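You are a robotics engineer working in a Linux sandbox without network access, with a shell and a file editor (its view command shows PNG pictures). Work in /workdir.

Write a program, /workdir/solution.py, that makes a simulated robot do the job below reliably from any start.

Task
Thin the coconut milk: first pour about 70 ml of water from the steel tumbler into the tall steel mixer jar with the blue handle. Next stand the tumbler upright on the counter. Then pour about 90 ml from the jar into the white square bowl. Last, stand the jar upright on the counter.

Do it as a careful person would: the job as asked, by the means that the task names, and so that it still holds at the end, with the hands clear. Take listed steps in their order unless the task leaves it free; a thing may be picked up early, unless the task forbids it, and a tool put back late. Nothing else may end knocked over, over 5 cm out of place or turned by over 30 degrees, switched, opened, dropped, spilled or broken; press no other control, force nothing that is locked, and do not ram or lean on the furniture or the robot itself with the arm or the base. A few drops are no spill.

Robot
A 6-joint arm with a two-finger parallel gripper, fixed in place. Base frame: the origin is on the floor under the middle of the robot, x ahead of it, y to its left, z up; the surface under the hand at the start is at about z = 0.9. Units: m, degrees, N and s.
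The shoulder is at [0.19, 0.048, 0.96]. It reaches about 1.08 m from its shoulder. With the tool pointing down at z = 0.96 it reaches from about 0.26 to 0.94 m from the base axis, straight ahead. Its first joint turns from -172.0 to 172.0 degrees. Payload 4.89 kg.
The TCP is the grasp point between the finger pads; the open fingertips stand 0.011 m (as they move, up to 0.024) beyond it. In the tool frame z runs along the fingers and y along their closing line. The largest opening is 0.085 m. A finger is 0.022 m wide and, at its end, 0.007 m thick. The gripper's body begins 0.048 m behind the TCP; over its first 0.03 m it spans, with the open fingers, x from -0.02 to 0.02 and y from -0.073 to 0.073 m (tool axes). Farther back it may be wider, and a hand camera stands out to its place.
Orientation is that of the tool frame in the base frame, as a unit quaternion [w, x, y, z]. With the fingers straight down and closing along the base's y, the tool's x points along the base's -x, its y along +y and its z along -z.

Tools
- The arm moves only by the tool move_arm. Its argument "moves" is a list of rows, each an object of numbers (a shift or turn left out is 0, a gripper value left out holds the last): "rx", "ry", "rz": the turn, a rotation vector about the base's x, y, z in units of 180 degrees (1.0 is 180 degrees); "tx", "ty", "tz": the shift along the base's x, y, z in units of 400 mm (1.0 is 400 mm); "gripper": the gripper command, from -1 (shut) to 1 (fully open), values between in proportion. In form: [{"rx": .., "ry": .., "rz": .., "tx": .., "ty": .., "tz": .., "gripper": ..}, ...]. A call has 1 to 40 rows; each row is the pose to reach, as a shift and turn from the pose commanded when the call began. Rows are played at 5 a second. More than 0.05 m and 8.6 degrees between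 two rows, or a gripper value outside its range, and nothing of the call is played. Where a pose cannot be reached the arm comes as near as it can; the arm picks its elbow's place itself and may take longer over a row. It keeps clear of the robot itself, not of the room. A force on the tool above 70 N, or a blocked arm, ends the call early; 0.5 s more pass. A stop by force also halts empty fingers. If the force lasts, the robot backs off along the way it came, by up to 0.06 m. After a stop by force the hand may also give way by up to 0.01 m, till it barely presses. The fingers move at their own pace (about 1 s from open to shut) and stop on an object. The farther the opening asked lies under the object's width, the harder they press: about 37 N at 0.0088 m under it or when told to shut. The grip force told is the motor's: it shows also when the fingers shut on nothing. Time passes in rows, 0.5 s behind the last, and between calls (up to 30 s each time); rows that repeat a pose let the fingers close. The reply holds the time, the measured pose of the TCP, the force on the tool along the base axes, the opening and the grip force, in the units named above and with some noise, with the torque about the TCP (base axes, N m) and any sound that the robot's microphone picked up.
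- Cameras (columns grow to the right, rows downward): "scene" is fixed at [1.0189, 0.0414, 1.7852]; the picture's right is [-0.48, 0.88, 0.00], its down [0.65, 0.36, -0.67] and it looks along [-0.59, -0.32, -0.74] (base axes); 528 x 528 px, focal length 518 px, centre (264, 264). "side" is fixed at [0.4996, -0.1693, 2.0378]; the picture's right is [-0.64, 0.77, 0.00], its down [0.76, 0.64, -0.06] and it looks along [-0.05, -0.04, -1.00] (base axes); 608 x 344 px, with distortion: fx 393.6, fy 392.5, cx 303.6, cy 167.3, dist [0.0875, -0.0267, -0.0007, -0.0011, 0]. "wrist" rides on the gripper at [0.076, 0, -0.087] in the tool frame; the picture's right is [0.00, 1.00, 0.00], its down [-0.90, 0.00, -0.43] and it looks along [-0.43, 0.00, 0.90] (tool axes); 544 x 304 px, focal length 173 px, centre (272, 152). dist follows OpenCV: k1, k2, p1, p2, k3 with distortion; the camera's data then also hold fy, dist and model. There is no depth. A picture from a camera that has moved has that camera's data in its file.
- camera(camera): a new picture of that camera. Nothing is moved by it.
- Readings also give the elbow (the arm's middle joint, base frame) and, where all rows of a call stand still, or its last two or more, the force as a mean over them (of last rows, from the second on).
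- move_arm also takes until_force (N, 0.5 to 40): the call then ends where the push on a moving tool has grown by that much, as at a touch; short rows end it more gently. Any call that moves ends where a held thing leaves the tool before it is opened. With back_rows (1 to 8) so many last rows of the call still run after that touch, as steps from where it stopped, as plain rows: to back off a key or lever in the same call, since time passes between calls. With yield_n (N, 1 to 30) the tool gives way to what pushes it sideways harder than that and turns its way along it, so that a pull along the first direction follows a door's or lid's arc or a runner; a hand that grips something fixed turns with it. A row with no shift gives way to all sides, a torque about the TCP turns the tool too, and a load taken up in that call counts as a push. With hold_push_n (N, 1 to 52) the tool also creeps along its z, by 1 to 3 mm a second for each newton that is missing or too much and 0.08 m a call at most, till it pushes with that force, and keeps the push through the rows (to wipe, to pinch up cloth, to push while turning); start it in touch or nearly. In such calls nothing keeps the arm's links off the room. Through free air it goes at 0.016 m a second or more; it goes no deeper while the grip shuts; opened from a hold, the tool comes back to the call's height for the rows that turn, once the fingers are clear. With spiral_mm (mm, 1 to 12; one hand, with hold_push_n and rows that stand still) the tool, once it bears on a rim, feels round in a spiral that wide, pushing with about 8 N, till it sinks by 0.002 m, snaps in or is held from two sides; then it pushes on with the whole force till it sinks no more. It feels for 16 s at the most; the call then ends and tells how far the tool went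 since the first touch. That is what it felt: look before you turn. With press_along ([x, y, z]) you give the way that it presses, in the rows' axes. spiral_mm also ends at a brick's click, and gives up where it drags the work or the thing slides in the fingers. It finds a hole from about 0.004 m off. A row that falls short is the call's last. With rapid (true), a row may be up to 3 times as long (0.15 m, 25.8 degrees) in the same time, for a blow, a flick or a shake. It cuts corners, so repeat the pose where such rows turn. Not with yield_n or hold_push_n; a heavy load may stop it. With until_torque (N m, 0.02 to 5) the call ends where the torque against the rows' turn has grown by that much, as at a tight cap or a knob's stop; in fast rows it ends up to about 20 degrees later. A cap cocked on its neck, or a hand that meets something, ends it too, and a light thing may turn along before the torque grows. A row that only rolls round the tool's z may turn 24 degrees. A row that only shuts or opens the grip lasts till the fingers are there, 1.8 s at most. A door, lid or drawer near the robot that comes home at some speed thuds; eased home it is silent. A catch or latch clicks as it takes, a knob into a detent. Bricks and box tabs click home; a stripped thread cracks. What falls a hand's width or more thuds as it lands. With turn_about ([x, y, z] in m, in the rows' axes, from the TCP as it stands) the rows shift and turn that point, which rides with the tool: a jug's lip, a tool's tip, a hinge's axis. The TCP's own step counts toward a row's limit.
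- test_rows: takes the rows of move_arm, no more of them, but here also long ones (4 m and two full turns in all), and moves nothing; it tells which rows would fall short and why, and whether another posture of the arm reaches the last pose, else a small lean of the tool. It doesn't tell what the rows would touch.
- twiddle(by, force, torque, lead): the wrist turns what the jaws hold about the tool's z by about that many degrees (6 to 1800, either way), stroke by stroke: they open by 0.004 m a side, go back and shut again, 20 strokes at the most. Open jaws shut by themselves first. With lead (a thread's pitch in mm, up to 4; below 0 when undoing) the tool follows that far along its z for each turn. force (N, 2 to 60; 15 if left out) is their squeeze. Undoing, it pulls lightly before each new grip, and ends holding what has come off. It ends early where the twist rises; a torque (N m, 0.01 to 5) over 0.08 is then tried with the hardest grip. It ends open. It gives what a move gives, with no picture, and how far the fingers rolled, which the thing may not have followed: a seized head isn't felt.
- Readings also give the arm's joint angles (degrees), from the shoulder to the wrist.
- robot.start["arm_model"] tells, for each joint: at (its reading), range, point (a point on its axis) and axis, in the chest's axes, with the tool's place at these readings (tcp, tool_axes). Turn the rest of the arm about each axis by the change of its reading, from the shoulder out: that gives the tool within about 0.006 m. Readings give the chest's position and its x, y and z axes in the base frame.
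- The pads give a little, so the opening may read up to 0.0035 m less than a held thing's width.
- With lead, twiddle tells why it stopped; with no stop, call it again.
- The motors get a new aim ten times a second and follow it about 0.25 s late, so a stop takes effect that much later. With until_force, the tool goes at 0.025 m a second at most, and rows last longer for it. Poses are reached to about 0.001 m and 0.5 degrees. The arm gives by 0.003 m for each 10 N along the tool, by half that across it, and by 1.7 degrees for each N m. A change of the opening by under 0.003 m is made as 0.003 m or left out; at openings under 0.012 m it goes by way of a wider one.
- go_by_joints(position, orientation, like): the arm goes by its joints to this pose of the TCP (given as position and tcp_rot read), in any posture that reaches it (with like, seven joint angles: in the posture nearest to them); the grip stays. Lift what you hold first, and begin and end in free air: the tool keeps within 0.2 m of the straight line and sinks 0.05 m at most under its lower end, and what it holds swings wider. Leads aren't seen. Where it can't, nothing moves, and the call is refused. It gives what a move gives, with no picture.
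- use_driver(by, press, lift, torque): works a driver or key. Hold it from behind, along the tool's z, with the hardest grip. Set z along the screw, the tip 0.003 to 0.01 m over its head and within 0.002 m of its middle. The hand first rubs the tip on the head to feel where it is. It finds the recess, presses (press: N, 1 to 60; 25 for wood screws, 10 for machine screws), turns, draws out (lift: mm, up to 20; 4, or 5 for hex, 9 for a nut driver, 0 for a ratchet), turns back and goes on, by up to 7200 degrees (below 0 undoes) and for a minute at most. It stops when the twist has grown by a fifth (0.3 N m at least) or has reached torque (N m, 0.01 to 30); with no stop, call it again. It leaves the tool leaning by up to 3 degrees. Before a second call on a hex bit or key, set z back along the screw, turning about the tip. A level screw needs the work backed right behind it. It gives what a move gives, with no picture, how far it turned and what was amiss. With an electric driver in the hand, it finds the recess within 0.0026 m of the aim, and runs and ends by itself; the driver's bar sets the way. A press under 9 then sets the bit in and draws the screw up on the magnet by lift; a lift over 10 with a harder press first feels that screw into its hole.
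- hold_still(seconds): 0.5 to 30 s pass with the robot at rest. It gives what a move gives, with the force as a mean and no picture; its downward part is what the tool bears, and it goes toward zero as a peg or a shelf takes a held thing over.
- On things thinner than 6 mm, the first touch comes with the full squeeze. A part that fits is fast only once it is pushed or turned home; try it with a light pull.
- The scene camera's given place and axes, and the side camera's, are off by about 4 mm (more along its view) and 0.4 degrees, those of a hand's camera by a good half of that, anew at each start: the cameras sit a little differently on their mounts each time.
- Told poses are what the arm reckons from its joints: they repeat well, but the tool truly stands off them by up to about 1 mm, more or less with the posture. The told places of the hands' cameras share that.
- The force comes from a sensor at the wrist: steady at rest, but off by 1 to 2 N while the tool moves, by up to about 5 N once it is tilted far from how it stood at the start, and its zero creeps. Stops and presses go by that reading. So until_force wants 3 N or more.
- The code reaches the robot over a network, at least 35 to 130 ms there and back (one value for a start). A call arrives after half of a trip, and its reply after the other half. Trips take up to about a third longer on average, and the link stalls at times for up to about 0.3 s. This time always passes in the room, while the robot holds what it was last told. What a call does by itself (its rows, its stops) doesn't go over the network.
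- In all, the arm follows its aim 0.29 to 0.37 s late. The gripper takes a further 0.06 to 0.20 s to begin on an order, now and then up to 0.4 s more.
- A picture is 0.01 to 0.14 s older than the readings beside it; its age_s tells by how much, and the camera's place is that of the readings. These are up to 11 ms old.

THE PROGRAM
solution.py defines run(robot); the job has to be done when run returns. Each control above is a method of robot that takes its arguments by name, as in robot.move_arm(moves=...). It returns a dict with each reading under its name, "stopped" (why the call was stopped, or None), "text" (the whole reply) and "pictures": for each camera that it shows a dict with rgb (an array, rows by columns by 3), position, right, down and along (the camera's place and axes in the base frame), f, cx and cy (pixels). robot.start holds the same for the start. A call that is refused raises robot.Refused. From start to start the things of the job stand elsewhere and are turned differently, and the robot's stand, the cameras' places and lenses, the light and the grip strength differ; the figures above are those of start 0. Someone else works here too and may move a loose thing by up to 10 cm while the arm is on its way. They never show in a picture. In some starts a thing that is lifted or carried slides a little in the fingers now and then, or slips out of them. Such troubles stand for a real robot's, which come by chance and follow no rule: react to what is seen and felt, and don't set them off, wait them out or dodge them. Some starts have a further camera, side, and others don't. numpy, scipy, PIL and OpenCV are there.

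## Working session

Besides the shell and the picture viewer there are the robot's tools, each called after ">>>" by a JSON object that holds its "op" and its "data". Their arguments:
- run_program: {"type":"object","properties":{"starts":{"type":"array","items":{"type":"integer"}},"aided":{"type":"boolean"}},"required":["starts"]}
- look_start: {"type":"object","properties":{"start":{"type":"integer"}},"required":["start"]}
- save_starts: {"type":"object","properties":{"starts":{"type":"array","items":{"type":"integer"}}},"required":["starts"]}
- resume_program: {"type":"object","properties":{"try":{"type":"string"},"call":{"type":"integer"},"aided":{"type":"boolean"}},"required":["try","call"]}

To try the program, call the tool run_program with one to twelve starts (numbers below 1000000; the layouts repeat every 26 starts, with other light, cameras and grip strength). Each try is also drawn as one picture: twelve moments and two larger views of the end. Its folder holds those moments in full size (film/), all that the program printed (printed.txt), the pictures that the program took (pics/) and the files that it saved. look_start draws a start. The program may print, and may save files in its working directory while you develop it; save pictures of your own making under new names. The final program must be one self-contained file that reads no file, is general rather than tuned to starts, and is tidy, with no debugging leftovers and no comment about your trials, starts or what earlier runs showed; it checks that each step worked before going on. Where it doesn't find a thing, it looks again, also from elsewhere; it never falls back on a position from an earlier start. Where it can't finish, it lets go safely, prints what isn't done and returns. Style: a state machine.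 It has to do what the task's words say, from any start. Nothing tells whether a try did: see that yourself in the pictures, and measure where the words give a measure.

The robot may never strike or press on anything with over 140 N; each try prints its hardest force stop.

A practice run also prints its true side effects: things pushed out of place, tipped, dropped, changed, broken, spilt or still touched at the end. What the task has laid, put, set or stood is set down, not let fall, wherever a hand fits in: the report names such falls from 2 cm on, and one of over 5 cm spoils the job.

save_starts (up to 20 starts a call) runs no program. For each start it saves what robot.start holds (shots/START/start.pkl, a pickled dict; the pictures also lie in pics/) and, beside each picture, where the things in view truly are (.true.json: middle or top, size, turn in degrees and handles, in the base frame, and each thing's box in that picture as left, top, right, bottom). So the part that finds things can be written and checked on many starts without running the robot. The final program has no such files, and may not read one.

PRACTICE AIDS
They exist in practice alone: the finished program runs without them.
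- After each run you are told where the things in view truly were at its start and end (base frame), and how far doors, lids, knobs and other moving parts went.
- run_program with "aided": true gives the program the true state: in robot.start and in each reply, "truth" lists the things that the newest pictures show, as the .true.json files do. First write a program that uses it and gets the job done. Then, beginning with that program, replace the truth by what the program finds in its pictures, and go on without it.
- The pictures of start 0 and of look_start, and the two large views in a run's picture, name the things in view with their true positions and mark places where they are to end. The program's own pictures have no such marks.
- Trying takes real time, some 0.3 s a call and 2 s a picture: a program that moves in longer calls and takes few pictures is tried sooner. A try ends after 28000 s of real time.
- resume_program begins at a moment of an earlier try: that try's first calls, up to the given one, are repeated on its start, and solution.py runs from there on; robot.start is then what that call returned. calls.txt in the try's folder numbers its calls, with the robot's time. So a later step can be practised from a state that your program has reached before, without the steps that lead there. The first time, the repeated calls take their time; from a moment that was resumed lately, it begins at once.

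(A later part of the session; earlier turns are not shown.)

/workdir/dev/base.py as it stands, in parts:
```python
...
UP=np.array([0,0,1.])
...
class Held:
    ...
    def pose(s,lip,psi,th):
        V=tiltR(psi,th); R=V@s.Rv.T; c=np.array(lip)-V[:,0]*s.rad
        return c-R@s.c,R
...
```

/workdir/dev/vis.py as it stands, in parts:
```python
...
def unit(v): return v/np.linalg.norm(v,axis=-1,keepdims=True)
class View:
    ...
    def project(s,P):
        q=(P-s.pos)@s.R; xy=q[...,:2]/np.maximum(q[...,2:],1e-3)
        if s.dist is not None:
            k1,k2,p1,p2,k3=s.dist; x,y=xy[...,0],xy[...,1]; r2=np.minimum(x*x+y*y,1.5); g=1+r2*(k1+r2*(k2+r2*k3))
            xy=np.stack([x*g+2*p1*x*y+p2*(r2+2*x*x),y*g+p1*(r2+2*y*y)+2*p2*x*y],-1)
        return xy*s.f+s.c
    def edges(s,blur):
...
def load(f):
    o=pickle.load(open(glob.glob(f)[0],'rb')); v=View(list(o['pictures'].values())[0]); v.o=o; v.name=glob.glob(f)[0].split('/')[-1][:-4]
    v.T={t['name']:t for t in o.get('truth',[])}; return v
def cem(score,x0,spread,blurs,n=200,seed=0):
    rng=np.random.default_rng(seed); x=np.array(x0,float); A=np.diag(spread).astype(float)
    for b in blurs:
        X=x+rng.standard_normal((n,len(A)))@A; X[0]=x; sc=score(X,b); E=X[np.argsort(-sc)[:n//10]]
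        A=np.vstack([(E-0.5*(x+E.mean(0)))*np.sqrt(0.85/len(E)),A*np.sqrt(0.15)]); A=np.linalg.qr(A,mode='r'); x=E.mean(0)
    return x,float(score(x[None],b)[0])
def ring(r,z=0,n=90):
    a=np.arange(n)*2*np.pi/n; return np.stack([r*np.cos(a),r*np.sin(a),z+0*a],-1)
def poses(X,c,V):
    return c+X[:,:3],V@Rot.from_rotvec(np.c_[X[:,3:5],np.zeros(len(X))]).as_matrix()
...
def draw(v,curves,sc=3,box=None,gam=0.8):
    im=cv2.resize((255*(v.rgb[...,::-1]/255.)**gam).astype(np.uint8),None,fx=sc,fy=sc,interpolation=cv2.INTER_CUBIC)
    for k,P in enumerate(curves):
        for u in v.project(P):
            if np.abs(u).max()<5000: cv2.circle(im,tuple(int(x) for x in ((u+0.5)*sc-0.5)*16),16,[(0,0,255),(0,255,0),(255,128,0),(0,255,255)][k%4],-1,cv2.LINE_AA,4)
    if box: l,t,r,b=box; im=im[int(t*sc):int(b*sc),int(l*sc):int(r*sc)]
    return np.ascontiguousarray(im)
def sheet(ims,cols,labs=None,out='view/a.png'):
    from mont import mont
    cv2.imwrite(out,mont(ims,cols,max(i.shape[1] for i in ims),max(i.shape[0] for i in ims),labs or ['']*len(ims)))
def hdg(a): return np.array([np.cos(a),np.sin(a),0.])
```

View /workdir/view/a.png

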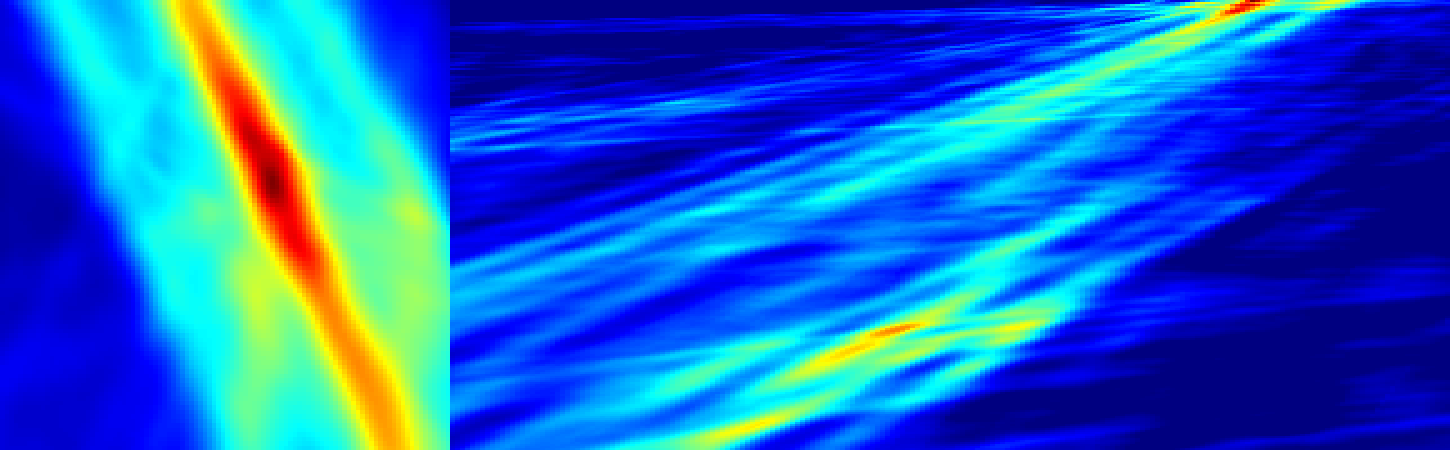

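```bash
cd /workdir; cat >> dev/vis.py <<'E'
def sup2(s,P,blur):
    """P[...,m,2,3] segments"""
    uv=s.project(P).astype(np.float32); t=uv[...,1,:]-uv[...,0,:]; a,b=t[...,0],t[...,1]; uv=uv[...,1,:]+uv[...,0,:]+0.5
    e=cv2.remap(s.edges(blur),uv.reshape(-1,uv.shape[-2],2),None,cv2.INTER_LINEAR).reshape(uv.shape)
    return (e[...,0]*(b*b-a*a)-e[...,1]*2*a*b)/(a*a+b*b+1e-12)
View.sup=sup2
def seg(P,T): return np.stack([P-2e-4*T,P+2e-4*T],-2)
def outline(M,eye):
    out=[]; U=ring(1,0,96); T=np.cross(UP,U)
    for r,z,t in M['rim']:
        P=r*U+z*UP; out.append(seg(P+t*unit(np.cross(T,eye-P)),T))
    r0,k,h=M['wall']
    for r,z in M['outer']:
        P=r*U+z*UP; ok=U@eye>r0+k*eye[2]; out.append(seg(P,T)[ok])
    for r,z in M['inner']:
        P=r*U+z*UP; Q=eye+(P-eye)*eye[2]/(eye[2]-z); out.append(seg(P,T)[np.hypot(Q[:,0],Q[:,1])<r0-0.002])
    ca=(r0+k*eye[2])/np.hypot(eye[0],eye[1])
    if ca<1 and h:
        for sg in(-1,1):
            u=hdg(np.arctan2(eye[1],eye[0])+sg*np.arccos(ca)); z=np.linspace(-0.3*h,-h,16)[:,None]; out.append(seg((r0+k*z)*u+z*UP,k*u+UP))
    return np.concatenate(out)
def jmask(v,P):
    uv=v.project(P[:,0]); x=np.abs(uv[:,0]-272); return (uv[:,1]<200+0.55*np.maximum(x-70,0))|((x<10)&(uv[:,1]<262))
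def fit(v,c,V,M,spread=(.002,.002,.002,.02,.02),blurs=[3]*2+[1.5]*4+[.8]*5+[.5]*4,tries=3,mask=None):
    L=outline(M,V.T@(v.pos-c))
    if mask: L=L[mask(v,c+L@V.T)]
    L=L.astype(np.float32)
    def sc(X,b):
        C,W=poses(X,c,V); return v.sup((C[:,None]+L.reshape(-1,3)@W.transpose(0,2,1)).reshape(len(X),-1,2,3),b).mean(1)
    x,s=max((cem(sc,np.zeros(5),spread,blurs[2*k:],seed=k) for k in range(tries)),key=lambda t:t[1])
    C,W=poses(x[None],c,V); return C[0],W[0],s
E
cat > c6.py <<'E'
from dev.vis import *
def mk(x): return dict(rim=[(0.072-x[1],x[0],x[1]),(x[2],0,0)],wall=(x[3],(x[3]-x[4])/0.16,0.16),outer=[(x[5],-0.164),(x[6],-0.215)],inner=[])
x=np.array([-0.001,0.0012,0.0693,0.0705,0.057,0.058,0.052])
vs=[]
for s in (0,11,5):
    for f in sorted(glob.glob(f'runs/010_start{s}/p*_j[^ap]*.pkl')):
        if any(k in f for k in('j50','j53','j60','j58a','j62a','j64a')): continue
        v=load(f); v.s=s; vs.append(v)
for it in range(3):
    M=mk(x)
    for v in vs:
        t=v.T['mixer jar']
        if it: c,V=v.pose
        elif 'shut' in v.name:
            c=np.array(t['centre'])-0.027*hdg(t['yaw']*D); c[2]=1.115; c,V,_=fit(v,c,np.eye(3),M,(.004,.004,.004,.005,.005),mask=jmask)
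        else: c=v.pos+v.R@cc; V=v.R@Vc; c,V,_=fit(v,c,V,M,(.004,.004,.004,.04,.04),[6]*3+[3]*4+[1.5]*3,mask=jmask)
        c,V,sc=fit(v,c,V,M,mask=jmask); cc=v.R.T@(c-v.pos); Vc=v.R.T@V; v.pose=c,V
        if it==2: print(v.s,v.name,round(sc,2),'tilt',round(np.arccos(V[2,2])/D,2),t['tilt'],'cam',cc*1000,Vc[:,2]/D)
    def sc(X,b): return np.array([np.mean([(lambda P:v.sup(P[jmask(v,P)],b).mean())(v.pose[0]+outline(mk(x),v.pose[1].T@(v.pos-v.pose[0]))@v.pose[1].T) for v in vs]) for x in X])
    x,s=cem(sc,x,[.0003,.0003,.0003,.0007,.0007,.0007,.0007],[.8]*3+[.5]*5,n=80); print(x*1000,s)
pickle.dump({(v.s,v.name):v.pose for v in vs},open('view/jposes.pkl','wb'))
sheet([draw(v,[(v.pose[0]+outline(M,v.pose[1].T@(v.pos-v.pose[0]))@v.pose[1].T)[:,0]],3,(250,55,544,280)) for v in vs if 'j56a' in v.name or ('shut' in v.name and v.s==0)],2)
E
time python3 c6.py
```

```text
Traceback (most recent call last):
  File "/workdir/c6.py", line 16, in <module>
    else: c=v.pos+v.R@cc; V=v.R@Vc; c,V,_=fit(v,c,V,M,(.004,.004,.004,.04,.04),[6]*3+[3]*4+[1.5]*3,mask=jmask)
                      ^^
NameError: name 'cc' is not defined

real	0m0.693s
user	0m0.764s
sys	0m0.098s
```

View /workdir/view/a.png

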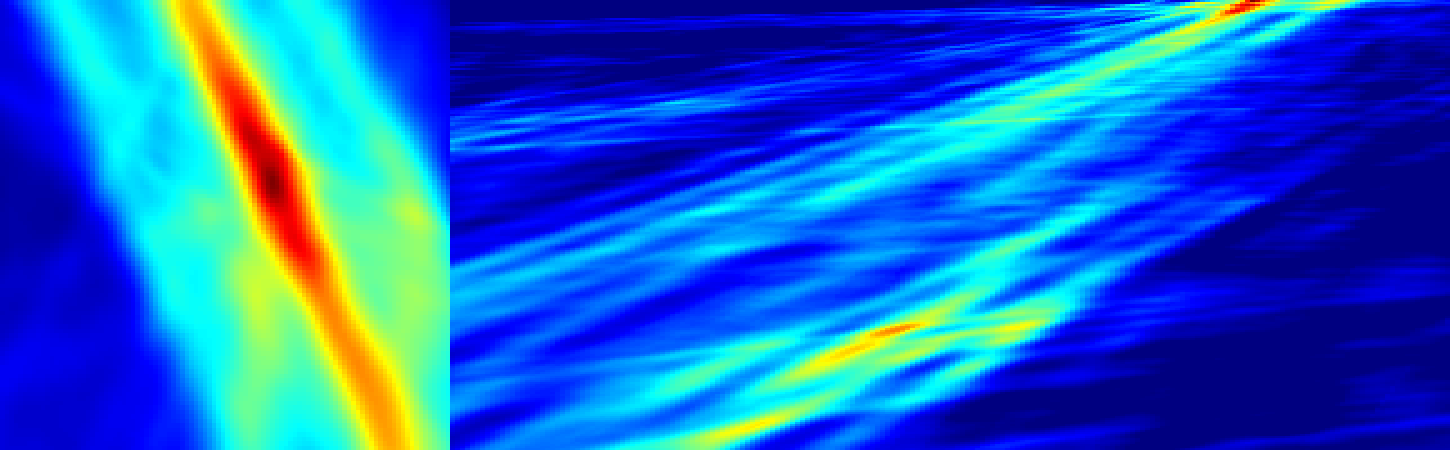

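```bash
cd /workdir; sed -i 's/j\[^ap\]/j[!ap]/' c6.py; time python3 c6.py
```

```text
[-1.1828  1.6157 69.2034 70.8868 57.1809 58.08   51.8877] 0.5889707803726196
[-1.2766  1.8491 69.1448 71.4497 56.6041 60.9318 52.0679] 0.6264634728431702
0 p023_jshut 0.52 tilt 0.32 0 cam [ 65.2988  36.8242 102.6062] [  4.4998  24.4043 -51.6429]
0 p024_jup 0.49 tilt 1.63 1 cam [ 65.9179  36.6398 104.038 ] [  5.8297  24.7969 -51.3219]
0 p025_j20a 0.54 tilt 20.82 21 cam [ 65.3491  36.7918 107.4144] [  5.3217  26.1836 -50.6844]
0 p026_j35a 0.5 tilt 34.47 34 cam [ 64.6693  35.6694 111.2927] [  4.1516  27.099  -50.3112]
0 p027_j45a 0.57 tilt 44.42 44 cam [ 64.6055  35.8679 111.144 ] [  4.2031  27.0072 -50.3563]
0 p030_j56a 0.62 tilt 55.4 55 cam [ 64.5854  35.9383 111.0206] [  4.2271  27.0095 -50.353 ]
0 p033_j58b 0.63 tilt 57.9 58 cam [ 64.4053  35.9732 110.9332] [  4.2078  27.0324 -50.3423]
0 p037_j62b 0.59 tilt 61.75 61 cam [ 64.6276  35.9502 110.9451] [  4.3211  26.9814 -50.3601]
0 p038_jback57 0.62 tilt 56.89 57 cam [ 64.4954  35.994  110.9037] [  4.2646  26.9942 -50.3581]
0 p039_jback45 0.58 tilt 44.69 44 cam [ 64.5747  35.8676 111.0945] [  4.2013  27.0003 -50.3601]
0 p040_jback20 0.51 tilt 21.23 21 cam [ 64.8754  35.4708 111.4442] [  4.999   27.0701 -50.2497]
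0 p041_jback0 0.47 tilt 3.11 3 cam [ 65.0336  35.0901 111.4474] [  5.4432  26.8519 -50.3205]
11 p023_jshut 0.68 tilt 0.17 0 cam [67.3059 35.7585 94.7318] [  4.5038  24.5467 -51.575 ]
11 p024_jup 0.68 tilt 1.94 2 cam [68.1509 35.7674 96.7367] [  6.0184  24.7629 -51.3165]
11 p025_j20a 0.7 tilt 21.17 21 cam [68.1844 35.4297 96.038 ] [  5.7642  24.7301 -51.3615]
11 p026_j35a 0.66 tilt 35.57 36 cam [67.9691 35.6081 96.091 ] [  5.3399  24.87   -51.3398]
11 p027_j45a 0.68 tilt 44.29 44 cam [66.9928 36.3594 95.2226] [  3.9971  25.096  -51.3519]
11 p030_j56a 0.74 tilt 55.57 55 cam [67.1463 36.1647 94.8713] [  4.2124  25.0233 -51.3702]
11 p035_j62b 0.74 tilt 61.52 61 cam [67.0916 36.2691 94.8295] [  4.1022  25.0605 -51.361 ]
11 p038_j64b 0.75 tilt 63.39 63 cam [67.1277 36.2423 94.8775] [  4.1097  25.0458 -51.3675]
11 p039_jback59 0.74 tilt 58.83 59 cam [67.1209 36.2204 94.9255] [  4.1265  25.0775 -51.3508]
11 p040_jback45 0.67 tilt 44.68 45 cam [67.0021 36.4191 95.2408] [  4.0016  25.1453 -51.3275]
11 p041_jback20 0.66 tilt 21.47 21 cam [67.9936 35.956  96.2369] [  5.4749  25.8182 -50.8552]
11 p042_jback0 0.59 tilt 2.14 2 cam [68.3085 35.8369 96.7499] [  5.9492  25.2952 -51.0643]
5 p023_jshut 0.62 tilt 0.31 0 cam [67.4111 35.7523 92.8093] [  4.1799  24.3141 -51.7122]
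5 p024_jup 0.57 tilt 0.51 1 cam [69.6045 34.7881 96.3231] [  5.0362  24.8348 -51.3875]
5 p025_j20a 0.72 tilt 20.79 21 cam [68.2676 35.3304 93.8964] [  5.642   24.8925 -51.2966]
5 p026_j35a 0.67 tilt 36.1 36 cam [68.1486 35.3946 93.8066] [  5.402   24.9439 -51.2975]
5 p027_j45a 0.68 tilt 44.63 45 cam [67.2104 36.3571 93.1701] [  4.1179  25.3318 -51.2265]
5 p030_j56a 0.7 tilt 55.65 55 cam [67.3905 36.1693 93.1512] [  4.2008  25.411  -51.1805]
5 p035_j62b 0.72 tilt 61.64 61 cam [67.3331 36.1845 93.1498] [  4.1679  25.4402 -51.1687]
5 p038_j64b 0.71 tilt 63.79 64 cam [67.2784 36.2053 93.0974] [  4.1605  25.4211 -51.1788]
5 p039_jback59 0.71 tilt 58.87 59 cam [67.2659 36.2198 93.0978] [  4.2158  25.4548 -51.1575]
5 p040_jback45 0.65 tilt 45.05 45 cam [67.2556 36.3739 93.2105] [  4.1369  25.4479 -51.1674]
5 p041_jback20 0.64 tilt 20.96 21 cam [68.0126 36.1708 94.1862] [  5.1771  26.2921 -50.6432]
5 p042_jback0 0.56 tilt 2.28 3 cam [68.1658 36.124  94.7003] [  5.5528  25.9066 -50.8018]
[-1.2671  1.8867 69.1156 71.3407 56.873  60.9397 51.961 ] 0.6386865377426147
real	1m13.008s
user	1m11.981s
sys	0m1.627s
```

```bash
cd /workdir; cat >> dev/vis.py <<'E'
JAR=dict(rim=[(0.0701,-0.0013,0.0019),(0.0691,0,0)],wall=(0.0713,0.090,0.16),outer=[(0.061,-0.164),(0.052,-0.215)],inner=[],prof=([-0.164,0],[0.0543,0.0691]))
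def volume(M,n,h):
    zp,rp=M['prof']; z=zp[0]*(np.arange(200)+0.5)/200; r=np.interp(z,zp,rp); s=max(np.hypot(n[0],n[1]),0.01)
    d=np.clip((np.asarray(h)[...,None]-n[2]*z)/s/r,-1,1)
    return (r*r*(np.arccos(-d)+d*np.sqrt(1-d*d))).mean(-1)*-zp[0]*1e6
def shore(M,n,h,m=240):
    zp,rp=M['prof']; U=ring(1,0,m); zp=np.r_[zp[0]-1,zp,1]; rp=np.r_[rp[0],rp,rp[-1]]
    z=np.array([np.interp(h,rp*(u@n)+zp*n[2],zp) for u in U]).T
    return np.interp(z,zp,rp)[...,None]*U+z[...,None]*UP
def level(v,c,V,M,hs,mask=None,blur=0.6):
    n=V[2]; eye=V.T@(v.pos-c); P=shore(M,n,hs); Q=eye+(P-eye)*(eye[2]/(eye[2]-P[...,2:]))
    ok=(P[...,2]<-0.001)&(P[...,2]>M['prof'][0][0])&(np.hypot(Q[...,0],Q[...,1])<M['prof'][1][-1]-0.0015)
    S=c+np.stack([P,np.roll(P,1,-2)],-2)@V.T; uv=v.project(S); w=np.linalg.norm(uv[...,0,:]-uv[...,1,:],axis=-1)*ok
    return (v.sup(S,blur)*w).sum(1)/(w.sum(1)+20),S,ok
E
cat > c7.py <<'E'
from dev.vis import *
JP=pickle.load(open('view/jposes.pkl','rb')); ims=[];lab=[]
for (s,name),(c,V) in JP.items():
    v=load(f'runs/010_start{s}/{name}.pkl'); n=V[2]; lip=-0.0691*np.hypot(n[0],n[1]); o=[]
    for dr in (0.001,0,-0.001,-0.002,-0.003):
        M=dict(JAR,prof=([-0.164,0],[0.0543+dr,0.0691+dr]))
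        hs=lip+np.arange(-0.15,0.004,0.0001); vol=volume(M,n,hs); hs=hs[(vol>200)&(vol<800)]
        sc,S,ok=level(v,c,V,M,hs); i=sc.argmax(); o.append('%5.0f %5.1f %.2f'%(volume(M,n,hs[i]),(hs[i]-lip)*1000,sc[i]))
        if dr==-0.001 and any(k in name for k in('shut','j45a','j56a','j62b')): ims.append(draw(v,[S[i,:,0][ok[i]][::3]],1.7,(264,60,544,270),1)); lab.append(name)
    print(s,name.ljust(12),'%5.1f'%(np.arccos(n[2])/D),' | '.join(o))
sheet(ims,4,lab)
E
python3 c7.py
```

```text
0 p023_jshut     0.3   596 -107.0 0.46 |   589 -105.8 0.46 |   581 -104.6 0.44 |   571 -103.6 0.42 |   562 -102.5 0.40
0 p024_jup       1.6   598 -105.2 0.29 |   591 -104.0 0.30 |   582 -102.9 0.30 |   573 -101.8 0.30 |   562 -100.8 0.29
0 p025_j20a     20.8   593 -76.4 0.52 |   589 -75.0 0.49 |   583 -73.8 0.41 |   574 -72.7 0.37 |   565 -71.6 0.34
0 p026_j35a     34.5   509 -56.8 0.36 |   521 -54.5 0.38 |   529 -52.5 0.37 |   534 -50.6 0.36 |   532 -49.1 0.36
0 p027_j45a     44.4   524 -34.7 0.45 |   522 -33.6 0.48 |   521 -32.4 0.44 |   517 -31.4 0.37 |   513 -30.3 0.34
0 p030_j56a     55.4   534 -11.5 0.48 |   535 -10.2 0.44 |   533  -9.1 0.35 |   523  -8.4 0.37 |   522  -7.2 0.38
0 p033_j58b     57.9   528  -7.0 0.45 |   540  -5.1 0.38 |   517  -5.2 0.36 |   514  -4.1 0.43 |   511  -3.0 0.39
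0 p037_j62b     61.8   488  -2.1 0.49 |   521   0.9 0.40 |   480  -0.1 0.44 |   508   2.7 0.37 |   508   3.9 0.42
0 p038_jback57  56.9   496 -10.8 0.40 |   511  -8.7 0.35 |   528  -6.5 0.34 |   483  -7.9 0.34 |   510  -5.0 0.32
0 p039_jback45  44.7   613 -28.6 0.28 |   613 -27.2 0.38 |   614 -25.7 0.32 |   538 -29.4 0.24 |   532 -28.4 0.25
0 p040_jback20  21.2   535 -80.4 0.41 |   534 -78.9 0.41 |   531 -77.6 0.37 |   526 -76.3 0.34 |   519 -75.2 0.32
0 p041_jback0    3.1   570 -105.7 0.48 |   564 -104.5 0.48 |   557 -103.3 0.45 |   549 -102.2 0.42 |   540 -101.1 0.39
11 p023_jshut     0.2   590 -107.7 0.56 |   581 -106.6 0.55 |   574 -105.5 0.52 |   565 -104.4 0.50 |   554 -103.4 0.48
11 p024_jup       1.9   583 -106.1 0.48 |   575 -105.0 0.45 |   566 -104.0 0.42 |   556 -103.0 0.40 |   546 -102.0 0.39
11 p025_j20a     21.2   574 -77.3 0.60 |   570 -76.0 0.53 |   563 -74.9 0.47 |   555 -73.8 0.45 |   547 -72.7 0.41
11 p026_j35a     35.6   556 -51.1 0.39 |   561 -49.3 0.44 |   560 -47.9 0.41 |   554 -46.8 0.38 |   549 -45.6 0.38
11 p027_j45a     44.3   556 -33.0 0.41 |   582 -30.0 0.38 |   578 -28.9 0.34 |   573 -27.8 0.34 |   571 -26.5 0.30
11 p030_j56a     55.6   535 -11.1 0.54 |   543  -9.4 0.57 |   542  -8.2 0.51 |   540  -7.1 0.49 |   550  -5.2 0.42
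11 p035_j62b     61.5   493  -2.2 0.46 |   481  -1.7 0.42 |   479  -0.6 0.41 |   507   2.2 0.41 |   510   3.6 0.38
11 p038_j64b     63.4   453  -1.1 0.58 |   444  -0.4 0.49 |   444   0.8 0.55 |   469   3.4 0.49 |   451   3.6 0.40
11 p039_jback59  58.8   488  -7.5 0.54 |   493  -6.0 0.48 |   505  -4.1 0.47 |   505  -2.9 0.36 |   497  -2.1 0.35
11 p040_jback45  44.7   498 -35.9 0.78 |   498 -34.7 0.59 |   493 -33.8 0.57 |   493 -32.5 0.51 |   489 -31.5 0.41
11 p041_jback20  21.5   492 -83.6 0.53 |   491 -82.2 0.47 |   487 -81.0 0.42 |   482 -79.9 0.37 |   476 -78.8 0.35
11 p042_jback0    2.1   498 -113.4 0.37 |   492 -112.3 0.38 |   487 -111.2 0.39 |   480 -110.1 0.40 |   475 -108.9 0.40
5 p023_jshut     0.3   608 -106.0 0.53 |   599 -104.9 0.51 |   588 -103.9 0.48 |   580 -102.8 0.46 |   569 -101.8 0.44
5 p024_jup       0.5   600 -106.4 0.36 |   589 -105.5 0.38 |   581 -104.4 0.39 |   571 -103.4 0.40 |   560 -102.4 0.40
5 p025_j20a     20.8   630 -73.5 0.35 |   625 -72.1 0.26 |   606 -71.8 0.21 |   597 -70.7 0.23 |   587 -69.7 0.22
5 p026_j35a     36.1   568 -49.2 0.50 |   562 -48.2 0.42 |   556 -47.1 0.44 |   552 -45.9 0.40 |   547 -44.7 0.33
5 p027_j45a     44.6   592 -30.0 0.59 |   573 -29.9 0.54 |   576 -28.3 0.53 |   575 -27.0 0.43 |   568 -26.0 0.35
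5 p030_j56a     55.6   524 -11.6 0.38 |   525 -10.3 0.41 |   528  -8.9 0.41 |   570  -5.2 0.33 |   580  -3.3 0.35
5 p035_j62b     61.6   510  -1.1 0.54 |   511   0.2 0.50 |   498   0.7 0.50 |   530   3.7 0.48 |   502   3.4 0.33
5 p038_j64b     63.8   431  -1.6 0.52 |   440   0.1 0.52 |   432   0.8 0.47 |   449   3.0 0.47 |   435   3.4 0.39
5 p039_jback59  58.9   468  -8.6 0.59 |   477  -6.9 0.53 |   458  -6.8 0.44 |   458  -5.6 0.41 |   470  -3.6 0.34
5 p040_jback45  45.1   475 -36.6 0.73 |   474 -35.5 0.57 |   472 -34.4 0.59 |   472 -33.2 0.51 |   468 -32.2 0.41
5 p041_jback20  21.0   485 -85.1 0.55 |   482 -83.9 0.49 |   477 -82.8 0.44 |   472 -81.7 0.41 |   469 -80.4 0.38
5 p042_jback0    2.3   482 -114.6 0.49 |   477 -113.5 0.48 |   472 -112.4 0.46 |   467 -111.2 0.44 |   460 -110.2 0.42
```

View /workdir/view/a.png

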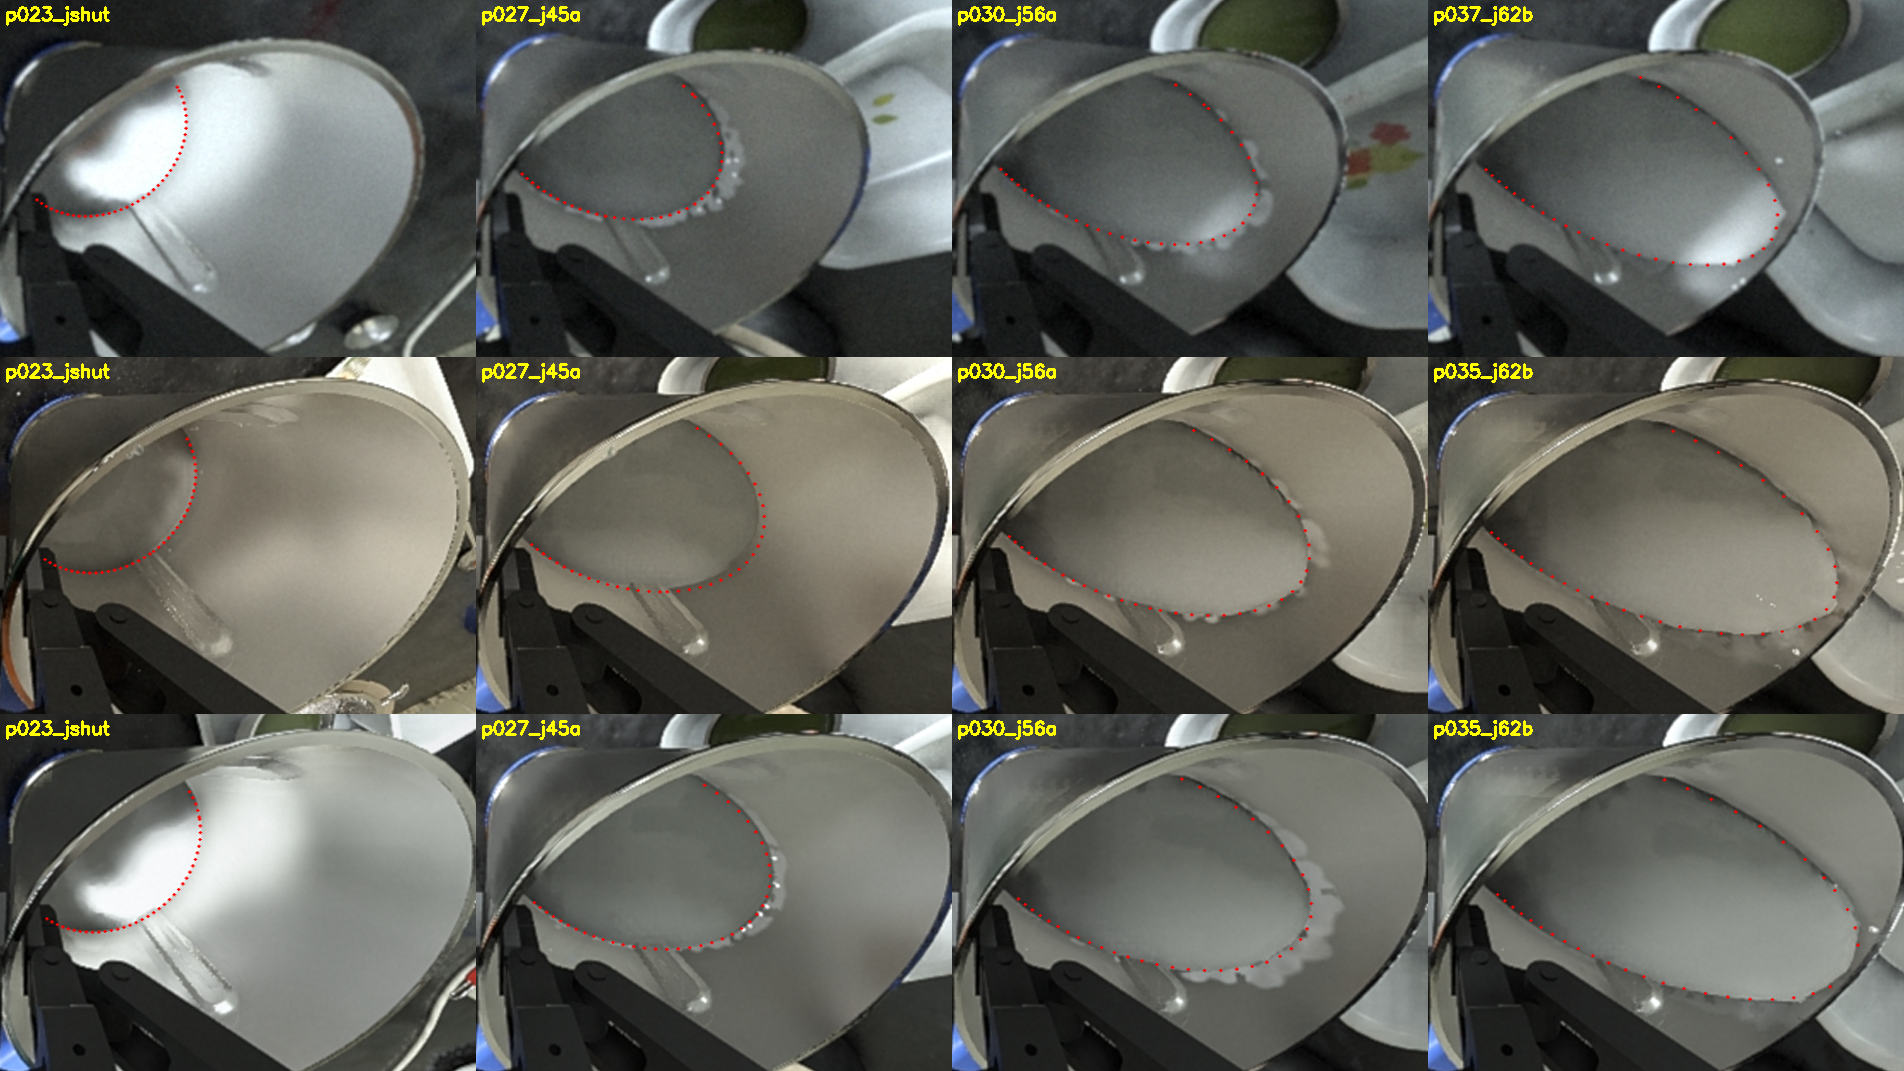

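```bash
cd /workdir; cat >> dev/vis.py <<'E'
def rrect(a,b,r,z,n=96):
    t=(np.arange(n)+0.5)*2*np.pi/n; c,s=np.abs(np.cos(t)),np.abs(np.sin(t)); p=(a-r)*c+(b-r)*s
    k=np.where(a*s<(b-r)*c,a/c,np.where(b*c<(a-r)*s,b/s,p+np.sqrt(np.maximum(p*p-(a-r)**2-(b-r)**2+r*r,0))))
    return np.stack([k*np.cos(t),k*np.sin(t),z+0*k],-1)
def loop(P): return np.stack([P,np.roll(P,1,-2)],-2)
def Rz(a): return Rot.from_rotvec(UP*a).as_matrix()
E
cat > c8.py <<'E'
from dev.vis import *
OFF=np.array([-0.0003,0.0019,0.0021])
vs=[]
for f in ['runs/004_start11/p003*','runs/004_start11/p004*','runs/005_start11/p003*','runs/010_start11/p*bowl*','runs/010_start11/p*t20a*','runs/009_start11/p*t20a*','runs/010_start11/p012*','runs/010_start5/p012*']:
    v=load(f)
    if v.f[0]<200: v.pos=v.pos+v.R@OFF
    if 'square bowl' in v.T: vs.append(v)
ims=[]
for v in vs:
    t=v.T['square bowl']; c=np.array(t['centre']); c[2]=0.96; V=Rz(t['yaw']*D); print(t,v.pos-c)
    cs=[c+rrect(0.0675,0.062,0.02,0,48)@V.T]
    uv=v.project(np.vstack(cs)); l,tp=(uv.min(0)-14).clip(0); r,b=uv.max(0)+14; k=max(1,int(600/max(r-l,b-tp)))
    ims.append(draw(v,cs,k,(l,tp,r,b),1.6))
sheet([i for i in ims if i.size],3)
E
python3 c8.py
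```

```text
{'name': 'square bowl', 'centre': [0.741, -0.083, 0.932], 'size': [0.135, 0.124, 0.057], 'yaw': -79.0, 'tilt': 0, 'foot_top_z': [0.903, 0.96]} [-0.0007 -0.0028  0.1975]
{'name': 'square bowl', 'centre': [0.741, -0.083, 0.932], 'size': [0.135, 0.124, 0.057], 'yaw': -79.0, 'tilt': 0, 'foot_top_z': [0.903, 0.96]} [-0.0006 -0.1273  0.1763]
{'name': 'square bowl', 'centre': [0.741, -0.083, 0.932], 'size': [0.135, 0.124, 0.057], 'yaw': -79.0, 'tilt': 0, 'foot_top_z': [0.903, 0.96]} [-0.1073 -0.0671  0.1979]
{'name': 'square bowl', 'centre': [0.741, -0.083, 0.932], 'size': [0.135, 0.124, 0.057], 'yaw': -79.0, 'tilt': 0, 'foot_top_z': [0.903, 0.96]} [-0.002  -0.0022  0.1675]
{'name': 'square bowl', 'centre': [0.741, -0.083, 0.932], 'size': [0.135, 0.124, 0.057], 'yaw': -79.0, 'tilt': 0, 'foot_top_z': [0.903, 0.96]} [-0.3599 -0.1302  0.3442]
{'name': 'square bowl', 'centre': [0.741, -0.083, 0.932], 'size': [0.135, 0.124, 0.057], 'yaw': -79.0, 'tilt': 0, 'foot_top_z': [0.903, 0.96]} [-0.2915 -0.1632  0.3615]
{'name': 'square bowl', 'centre': [0.741, -0.083, 0.932], 'size': [0.135, 0.124, 0.057], 'yaw': -79.0, 'tilt': 0, 'foot_top_z': [0.903, 0.96]} [0.0079 0.2365 0.9282]
{'name': 'square bowl', 'centre': [0.741, -0.083, 0.932], 'size': [0.135, 0.124, 0.057], 'yaw': -79.0, 'tilt': 0, 'foot_top_z': [0.903, 0.96]} [-0.2977  0.4384  0.8897]
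```

View /workdir/view/a.png

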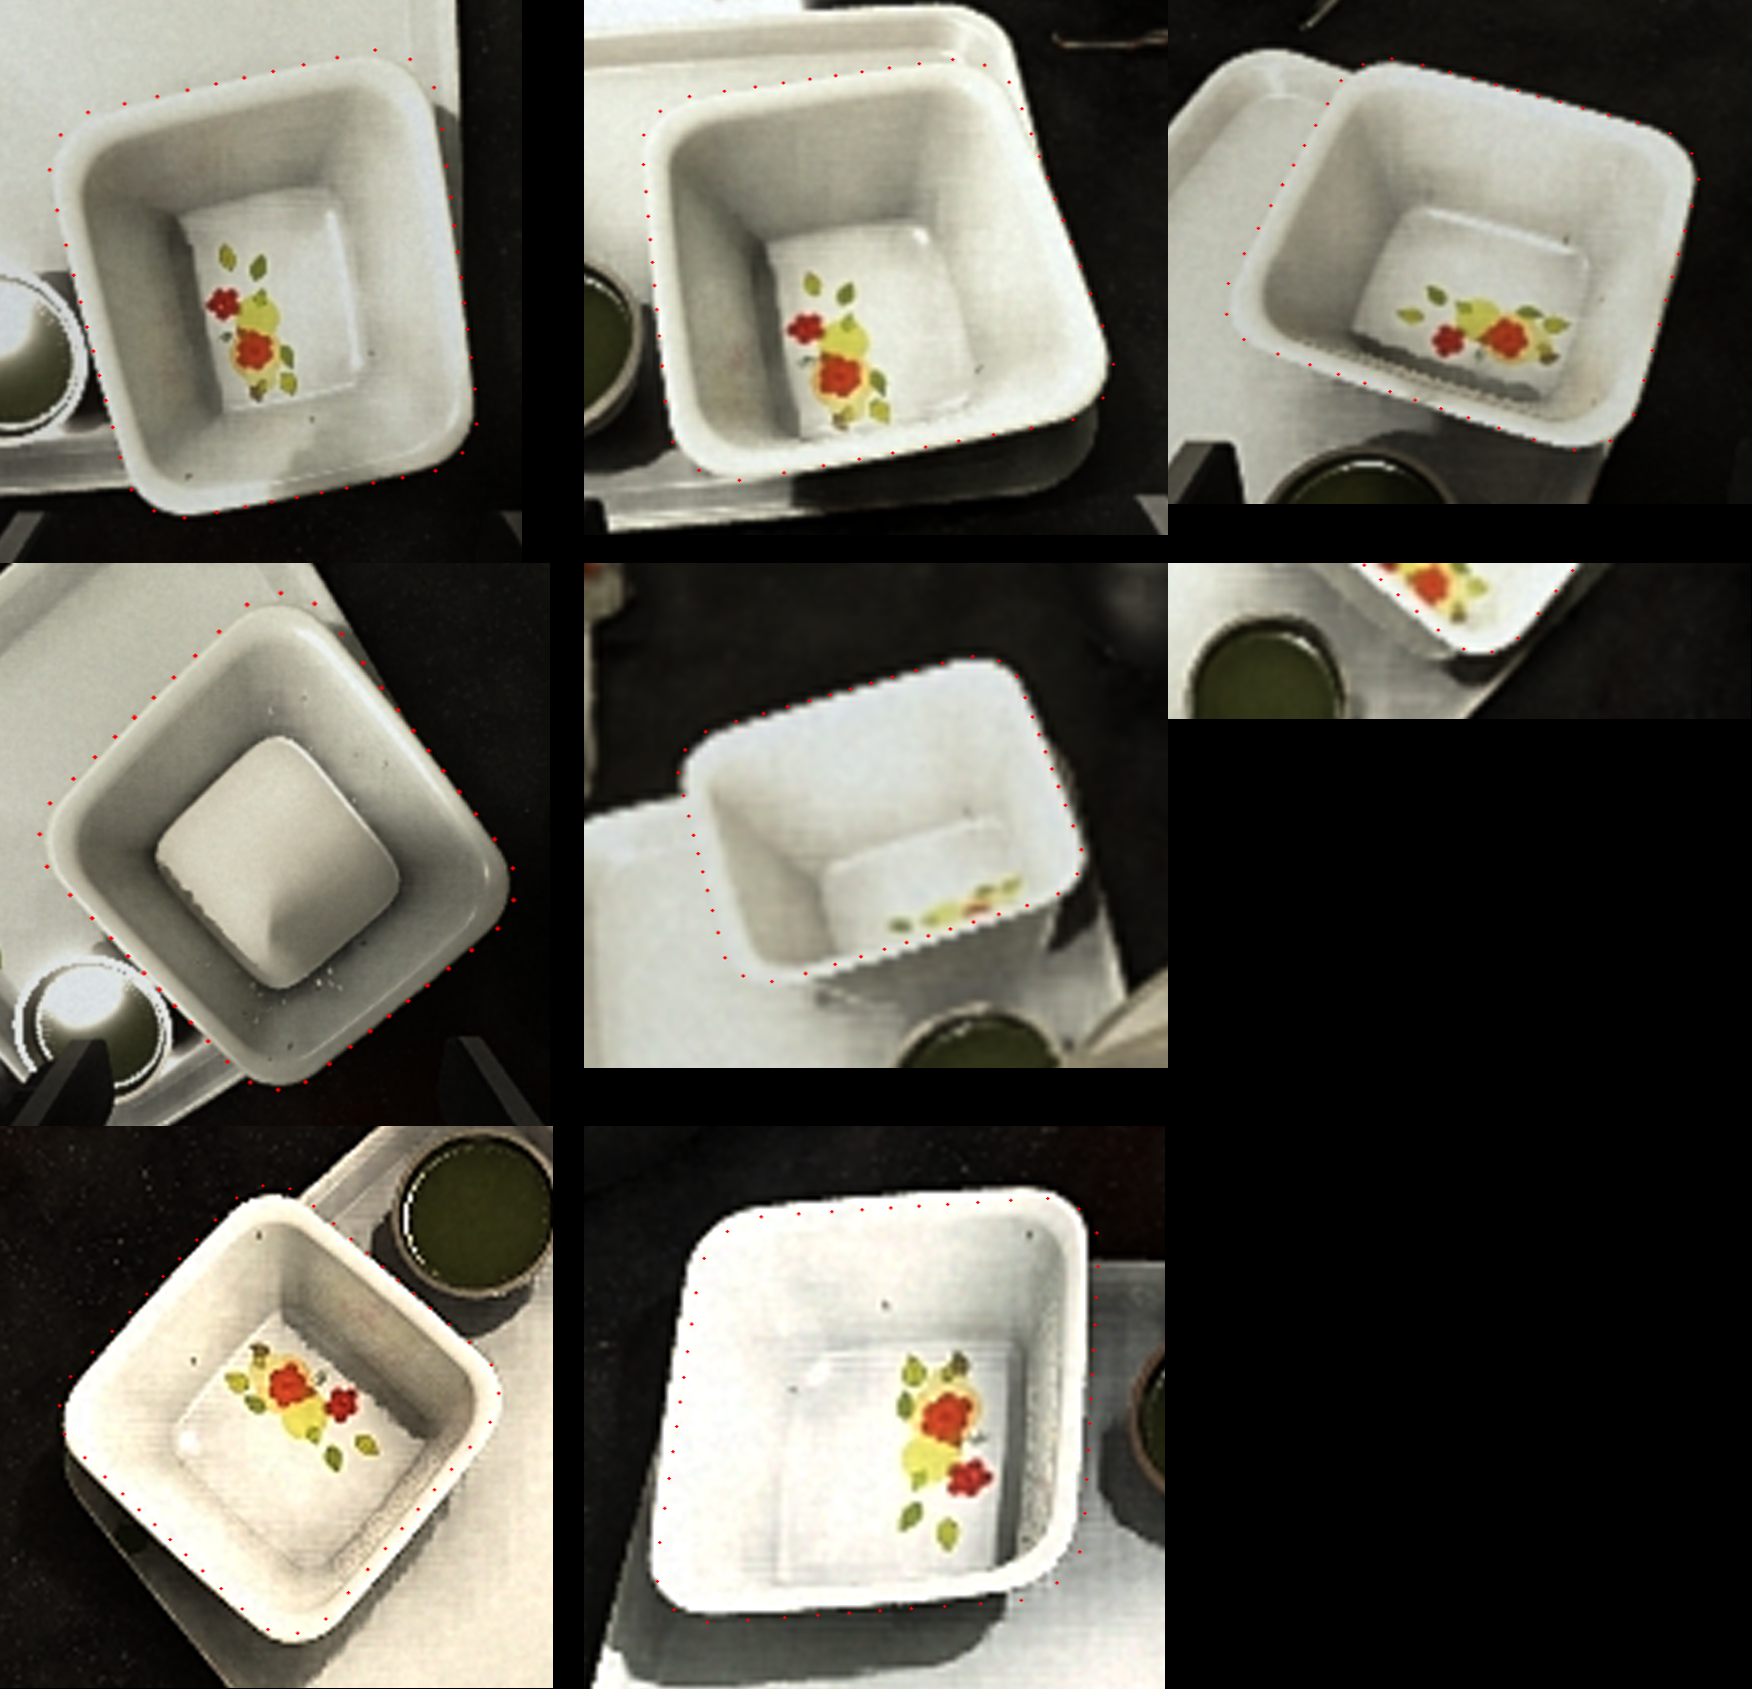

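```bash
cd /workdir; cat > c9.py <<'E'
from dev.vis import *
OFF=np.array([-0.0003,0.0019,0.0021])
vs=[]
for f in ['runs/004_start11/p003*','runs/004_start11/p004*','runs/005_start11/p003*','runs/010_start11/p*t20a*','runs/010_start11/p*bowl*']:
    v=load(f); v.pos=v.pos+v.R@OFF; vs.append(v)
c0=np.array([0.741,-0.083,0.96])
B=[3]*2+[1.5]*4+[.8]*6+[.5]*4
def sc(X,b): 
    S=np.array([loop(c0+[x[0],x[1],0]+rrect(*x[3:7])@Rz(x[2]).T) for x in X]); return sum(v.sup(S,b).mean(1) for v in vs)/len(vs)
x,s=cem(sc,[0,0,-79*D,0.0665,0.061,0.023,-0.001],[.001,.001,.01,.001,.001,.002,.001],B); print(x[2]/D,x*1000,s)
c=c0+[x[0],x[1],0]; V=Rz(x[2])
def sc(X,b):
    S=np.array([loop(c+rrect(*x)@V.T) for x in X]); return sum(v.sup(S,b).mean(1) for v in use)/len(use)
cs=[rrect(*x[3:7])]
for x0,use in(([0.059,0.054,0.017,-0.002],vs),([0.037,0.034,0.008,-0.052],vs[:4])):
    for seed in(0,1): x,s=cem(sc,x0,[.0015,.0015,.002,.001],B,seed=seed); print(x*1000,s)
    cs.append(rrect(*x))
ims=[]
for v in vs:
    w=[c+p@V.T for p in cs]; uv=v.project(np.vstack(w)); l,tp=(uv.min(0)-8).clip(0); r,b=uv.max(0)+8; k=max(1,int(480/max(r-l,b-tp))); ims.append(draw(v,w,k,(l,tp,r,b),1.6))
# tumbler
TP=pickle.load(open('view/tposes.pkl','rb'))
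def mk(x): return dict(rim=[(0.0377-x[1],x[0],x[1]),(x[2],0,0)],wall=(0.036,0.09,0),outer=[(x[3],-0.105)],inner=[(x[4],x[5])])
x=np.array([-0.0002,0.0002,0.0357,0.027,0.025,-0.101]); vs=[]
for f,(c,V) in TP.items():
    if any(k in f for k in('58','64','t70a','back62','pre')): continue
    v=load(f); v.pose=(v.pos+(c-v.pos)*1.016,V); v.fn=f; vs.append(v)
for it in range(2):
    def sc(X,b): return np.array([np.mean([v.sup(v.pose[0]+outline(mk(x),v.pose[1].T@(v.pos-v.pose[0]))@v.pose[1].T,b).sum()/260 for v in vs]) for x in X])
    x,s=cem(sc,x,[.0002,.0002,.0001,.001,.001,.002],[1.5]*3+[.8]*3+[.5]*4,n=80); print(x*1000,s)
    for v in vs:
        c,V,s=fit(v,*v.pose,mk(x),(.001,.001,.001,.01,.01)); v.pose=c,V
        if it: print(v.fn[14:],round(s,2),round(np.arccos(V[2,2])/D,2),v.T['steel tumbler']['tilt'],v.R.T@(c-v.pos)*1000,v.R.T@V[:,2]/D)
pickle.dump({v.fn:v.pose for v in vs},open('view/tposes2.pkl','wb'))
sheet(ims[:3]+ims[4:],4)
E
python3 c9.py
```

```text
-78.53473952056328 [   -0.2175    -0.332  -1370.6898    67.5936    62.3055    23.9016    -1.0467] 0.640221893787384
[67.582  62.2983 23.944  -0.9913] 0.6402087807655334
[59.162  62.3304 11.7714 -1.1834] 0.4607754647731781
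[ 42.1273  36.7501  14.3411 -50.3401] 0.384294718503952
[ 42.1376  36.7652  14.3538 -50.4068] 0.3843739330768585
[  0.1474  -0.3748  35.6426  30.5133  27.3382 -92.0971] 0.5987526774406433
[  0.1604  -0.3737  35.6383  30.5922  27.1691 -91.7496] 0.620823085308075
0/p003_shut.pkl 0.48 1.77 0 [-1.7698 -2.3637 83.5008] [ -0.6029 -32.4842 -47.1934]
0/p004_t0.pkl 0.43 0.36 0 [-1.5939 -2.2446 83.4953] [ -0.3267 -33.8031 -46.2607]
0/p005_t20a.pkl 0.58 20.09 20 [-1.6313 -2.3071 83.3706] [  0.0507 -34.0323 -46.0934]
0/p006_t35a.pkl 0.49 34.85 35 [-1.6892 -2.2769 83.3913] [  0.1134 -33.939  -46.1621]
0/p007_t45a.pkl 0.48 44.76 45 [-1.7349 -2.2066 83.3829] [  0.1726 -33.8603 -46.2197]
0/p008_t52a.pkl 0.49 51.35 51 [-1.4814 -2.1142 83.3898] [  0.5256 -33.4769 -46.4954]
0/p015_t70b.pkl 0.41 67.26 67 [-1.1943 -1.1588 83.0622] [  0.8988 -31.8659 -47.6084]
0/p017_back45.pkl 0.47 42.79 43 [-1.2445 -1.1317 82.7214] [  0.8941 -32.0648 -47.4748]
0/p018_back20.pkl 0.53 18.66 17 [-1.0965 -1.2518 82.4967] [  0.8597 -32.9458 -46.8683]
0/p019_back0.pkl 0.46 4.15 3 [-0.9463 -0.9613 82.8869] [  0.8034 -30.8205 -48.2934]
0/p020_down.pkl 0.6 0.68 0 [-1.5651 -4.0869 84.0397] [  0.2621 -33.3205 -46.6099]
11/p003_shut.pkl 0.68 0.51 0 [ 0.3918 -4.6336 75.6388] [ -0.3185 -33.8121 -46.2542]
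11/p004_t0.pkl 0.62 0.52 0 [ 0.3757 -4.6311 75.688 ] [ -0.4691 -33.9354 -46.1625]
11/p005_t20a.pkl 0.68 19.69 20 [ 0.439  -4.5773 75.7086] [ -0.0146 -33.9298 -46.169 ]
11/p006_t35a.pkl 0.7 34.86 35 [ 0.4204 -4.5564 75.6969] [ -0.1425 -33.9069 -46.1856]
11/p007_t45a.pkl 0.66 44.82 45 [ 0.4277 -4.5816 75.7057] [ -0.0618 -33.9416 -46.1602]
11/p008_t52a.pkl 0.7 51.84 52 [ 0.4005 -4.6112 75.6725] [ -0.1407 -33.9533 -46.1515]
11/p015_t70b.pkl 0.62 69.5 70 [ 0.4294 -4.5225 75.7311] [ -0.0678 -33.8131 -46.2545]
11/p017_back45.pkl 0.65 44.81 45 [ 0.4356 -4.5566 75.6951] [ -0.0547 -33.8511 -46.2267]
11/p018_back20.pkl 0.74 19.46 20 [ 0.4461 -4.5571 75.6926] [ -0.0115 -33.8266 -46.2446]
11/p019_back0.pkl 0.74 0.32 0 [ 0.4827 -4.6008 75.6591] [ -0.164  -33.7678 -46.2873]
11/p020_down.pkl 0.79 0.56 0 [ 0.3555 -4.5851 75.6697] [ -0.337  -33.7539 -46.2965]
5/p003_shut.pkl 0.6 0.55 0 [ 0.6045 -5.0469 74.339 ] [ -0.2545 -33.8866 -46.2   ]
5/p004_t0.pkl 0.58 0.19 0 [ 0.6559 -4.9693 74.4001] [ -0.0255 -34.0207 -46.102 ]
5/p005_t20a.pkl 0.64 19.77 20 [ 0.6901 -5.0037 74.3825] [ -0.1515 -34.0389 -46.0884]
5/p006_t35a.pkl 0.7 34.66 35 [ 0.6671 -4.9072 74.4696] [ -0.1617 -33.9771 -46.1339]
5/p007_t45a.pkl 0.63 45.07 45 [ 0.6052 -4.905  74.4555] [ -0.3307 -33.9191 -46.1757]
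5/p008_t52a.pkl 0.59 51.66 52 [ 0.6336 -4.9287 74.4108] [ -0.1118 -33.8997 -46.1909]
5/p015_t70b.pkl 0.63 69.59 70 [ 0.6814 -4.8022 74.2871] [ -0.0479 -33.6338 -46.3851]
5/p017_back45.pkl 0.65 44.74 45 [ 0.6761 -4.7499 74.3226] [ -0.1872 -33.6232 -46.3924]
5/p018_back20.pkl 0.64 19.48 19 [ 0.7943 -4.7843 74.2693] [  0.2365 -33.6858 -46.3467]
5/p019_back0.pkl 0.67 0.71 1 [ 0.6651 -4.7698 74.2879] [ -0.2458 -33.5525 -46.4432]
5/p020_down.pkl 0.74 0.48 0 [ 0.7603 -5.0605 74.4217] [  0.0427 -33.9364 -46.1641]
```

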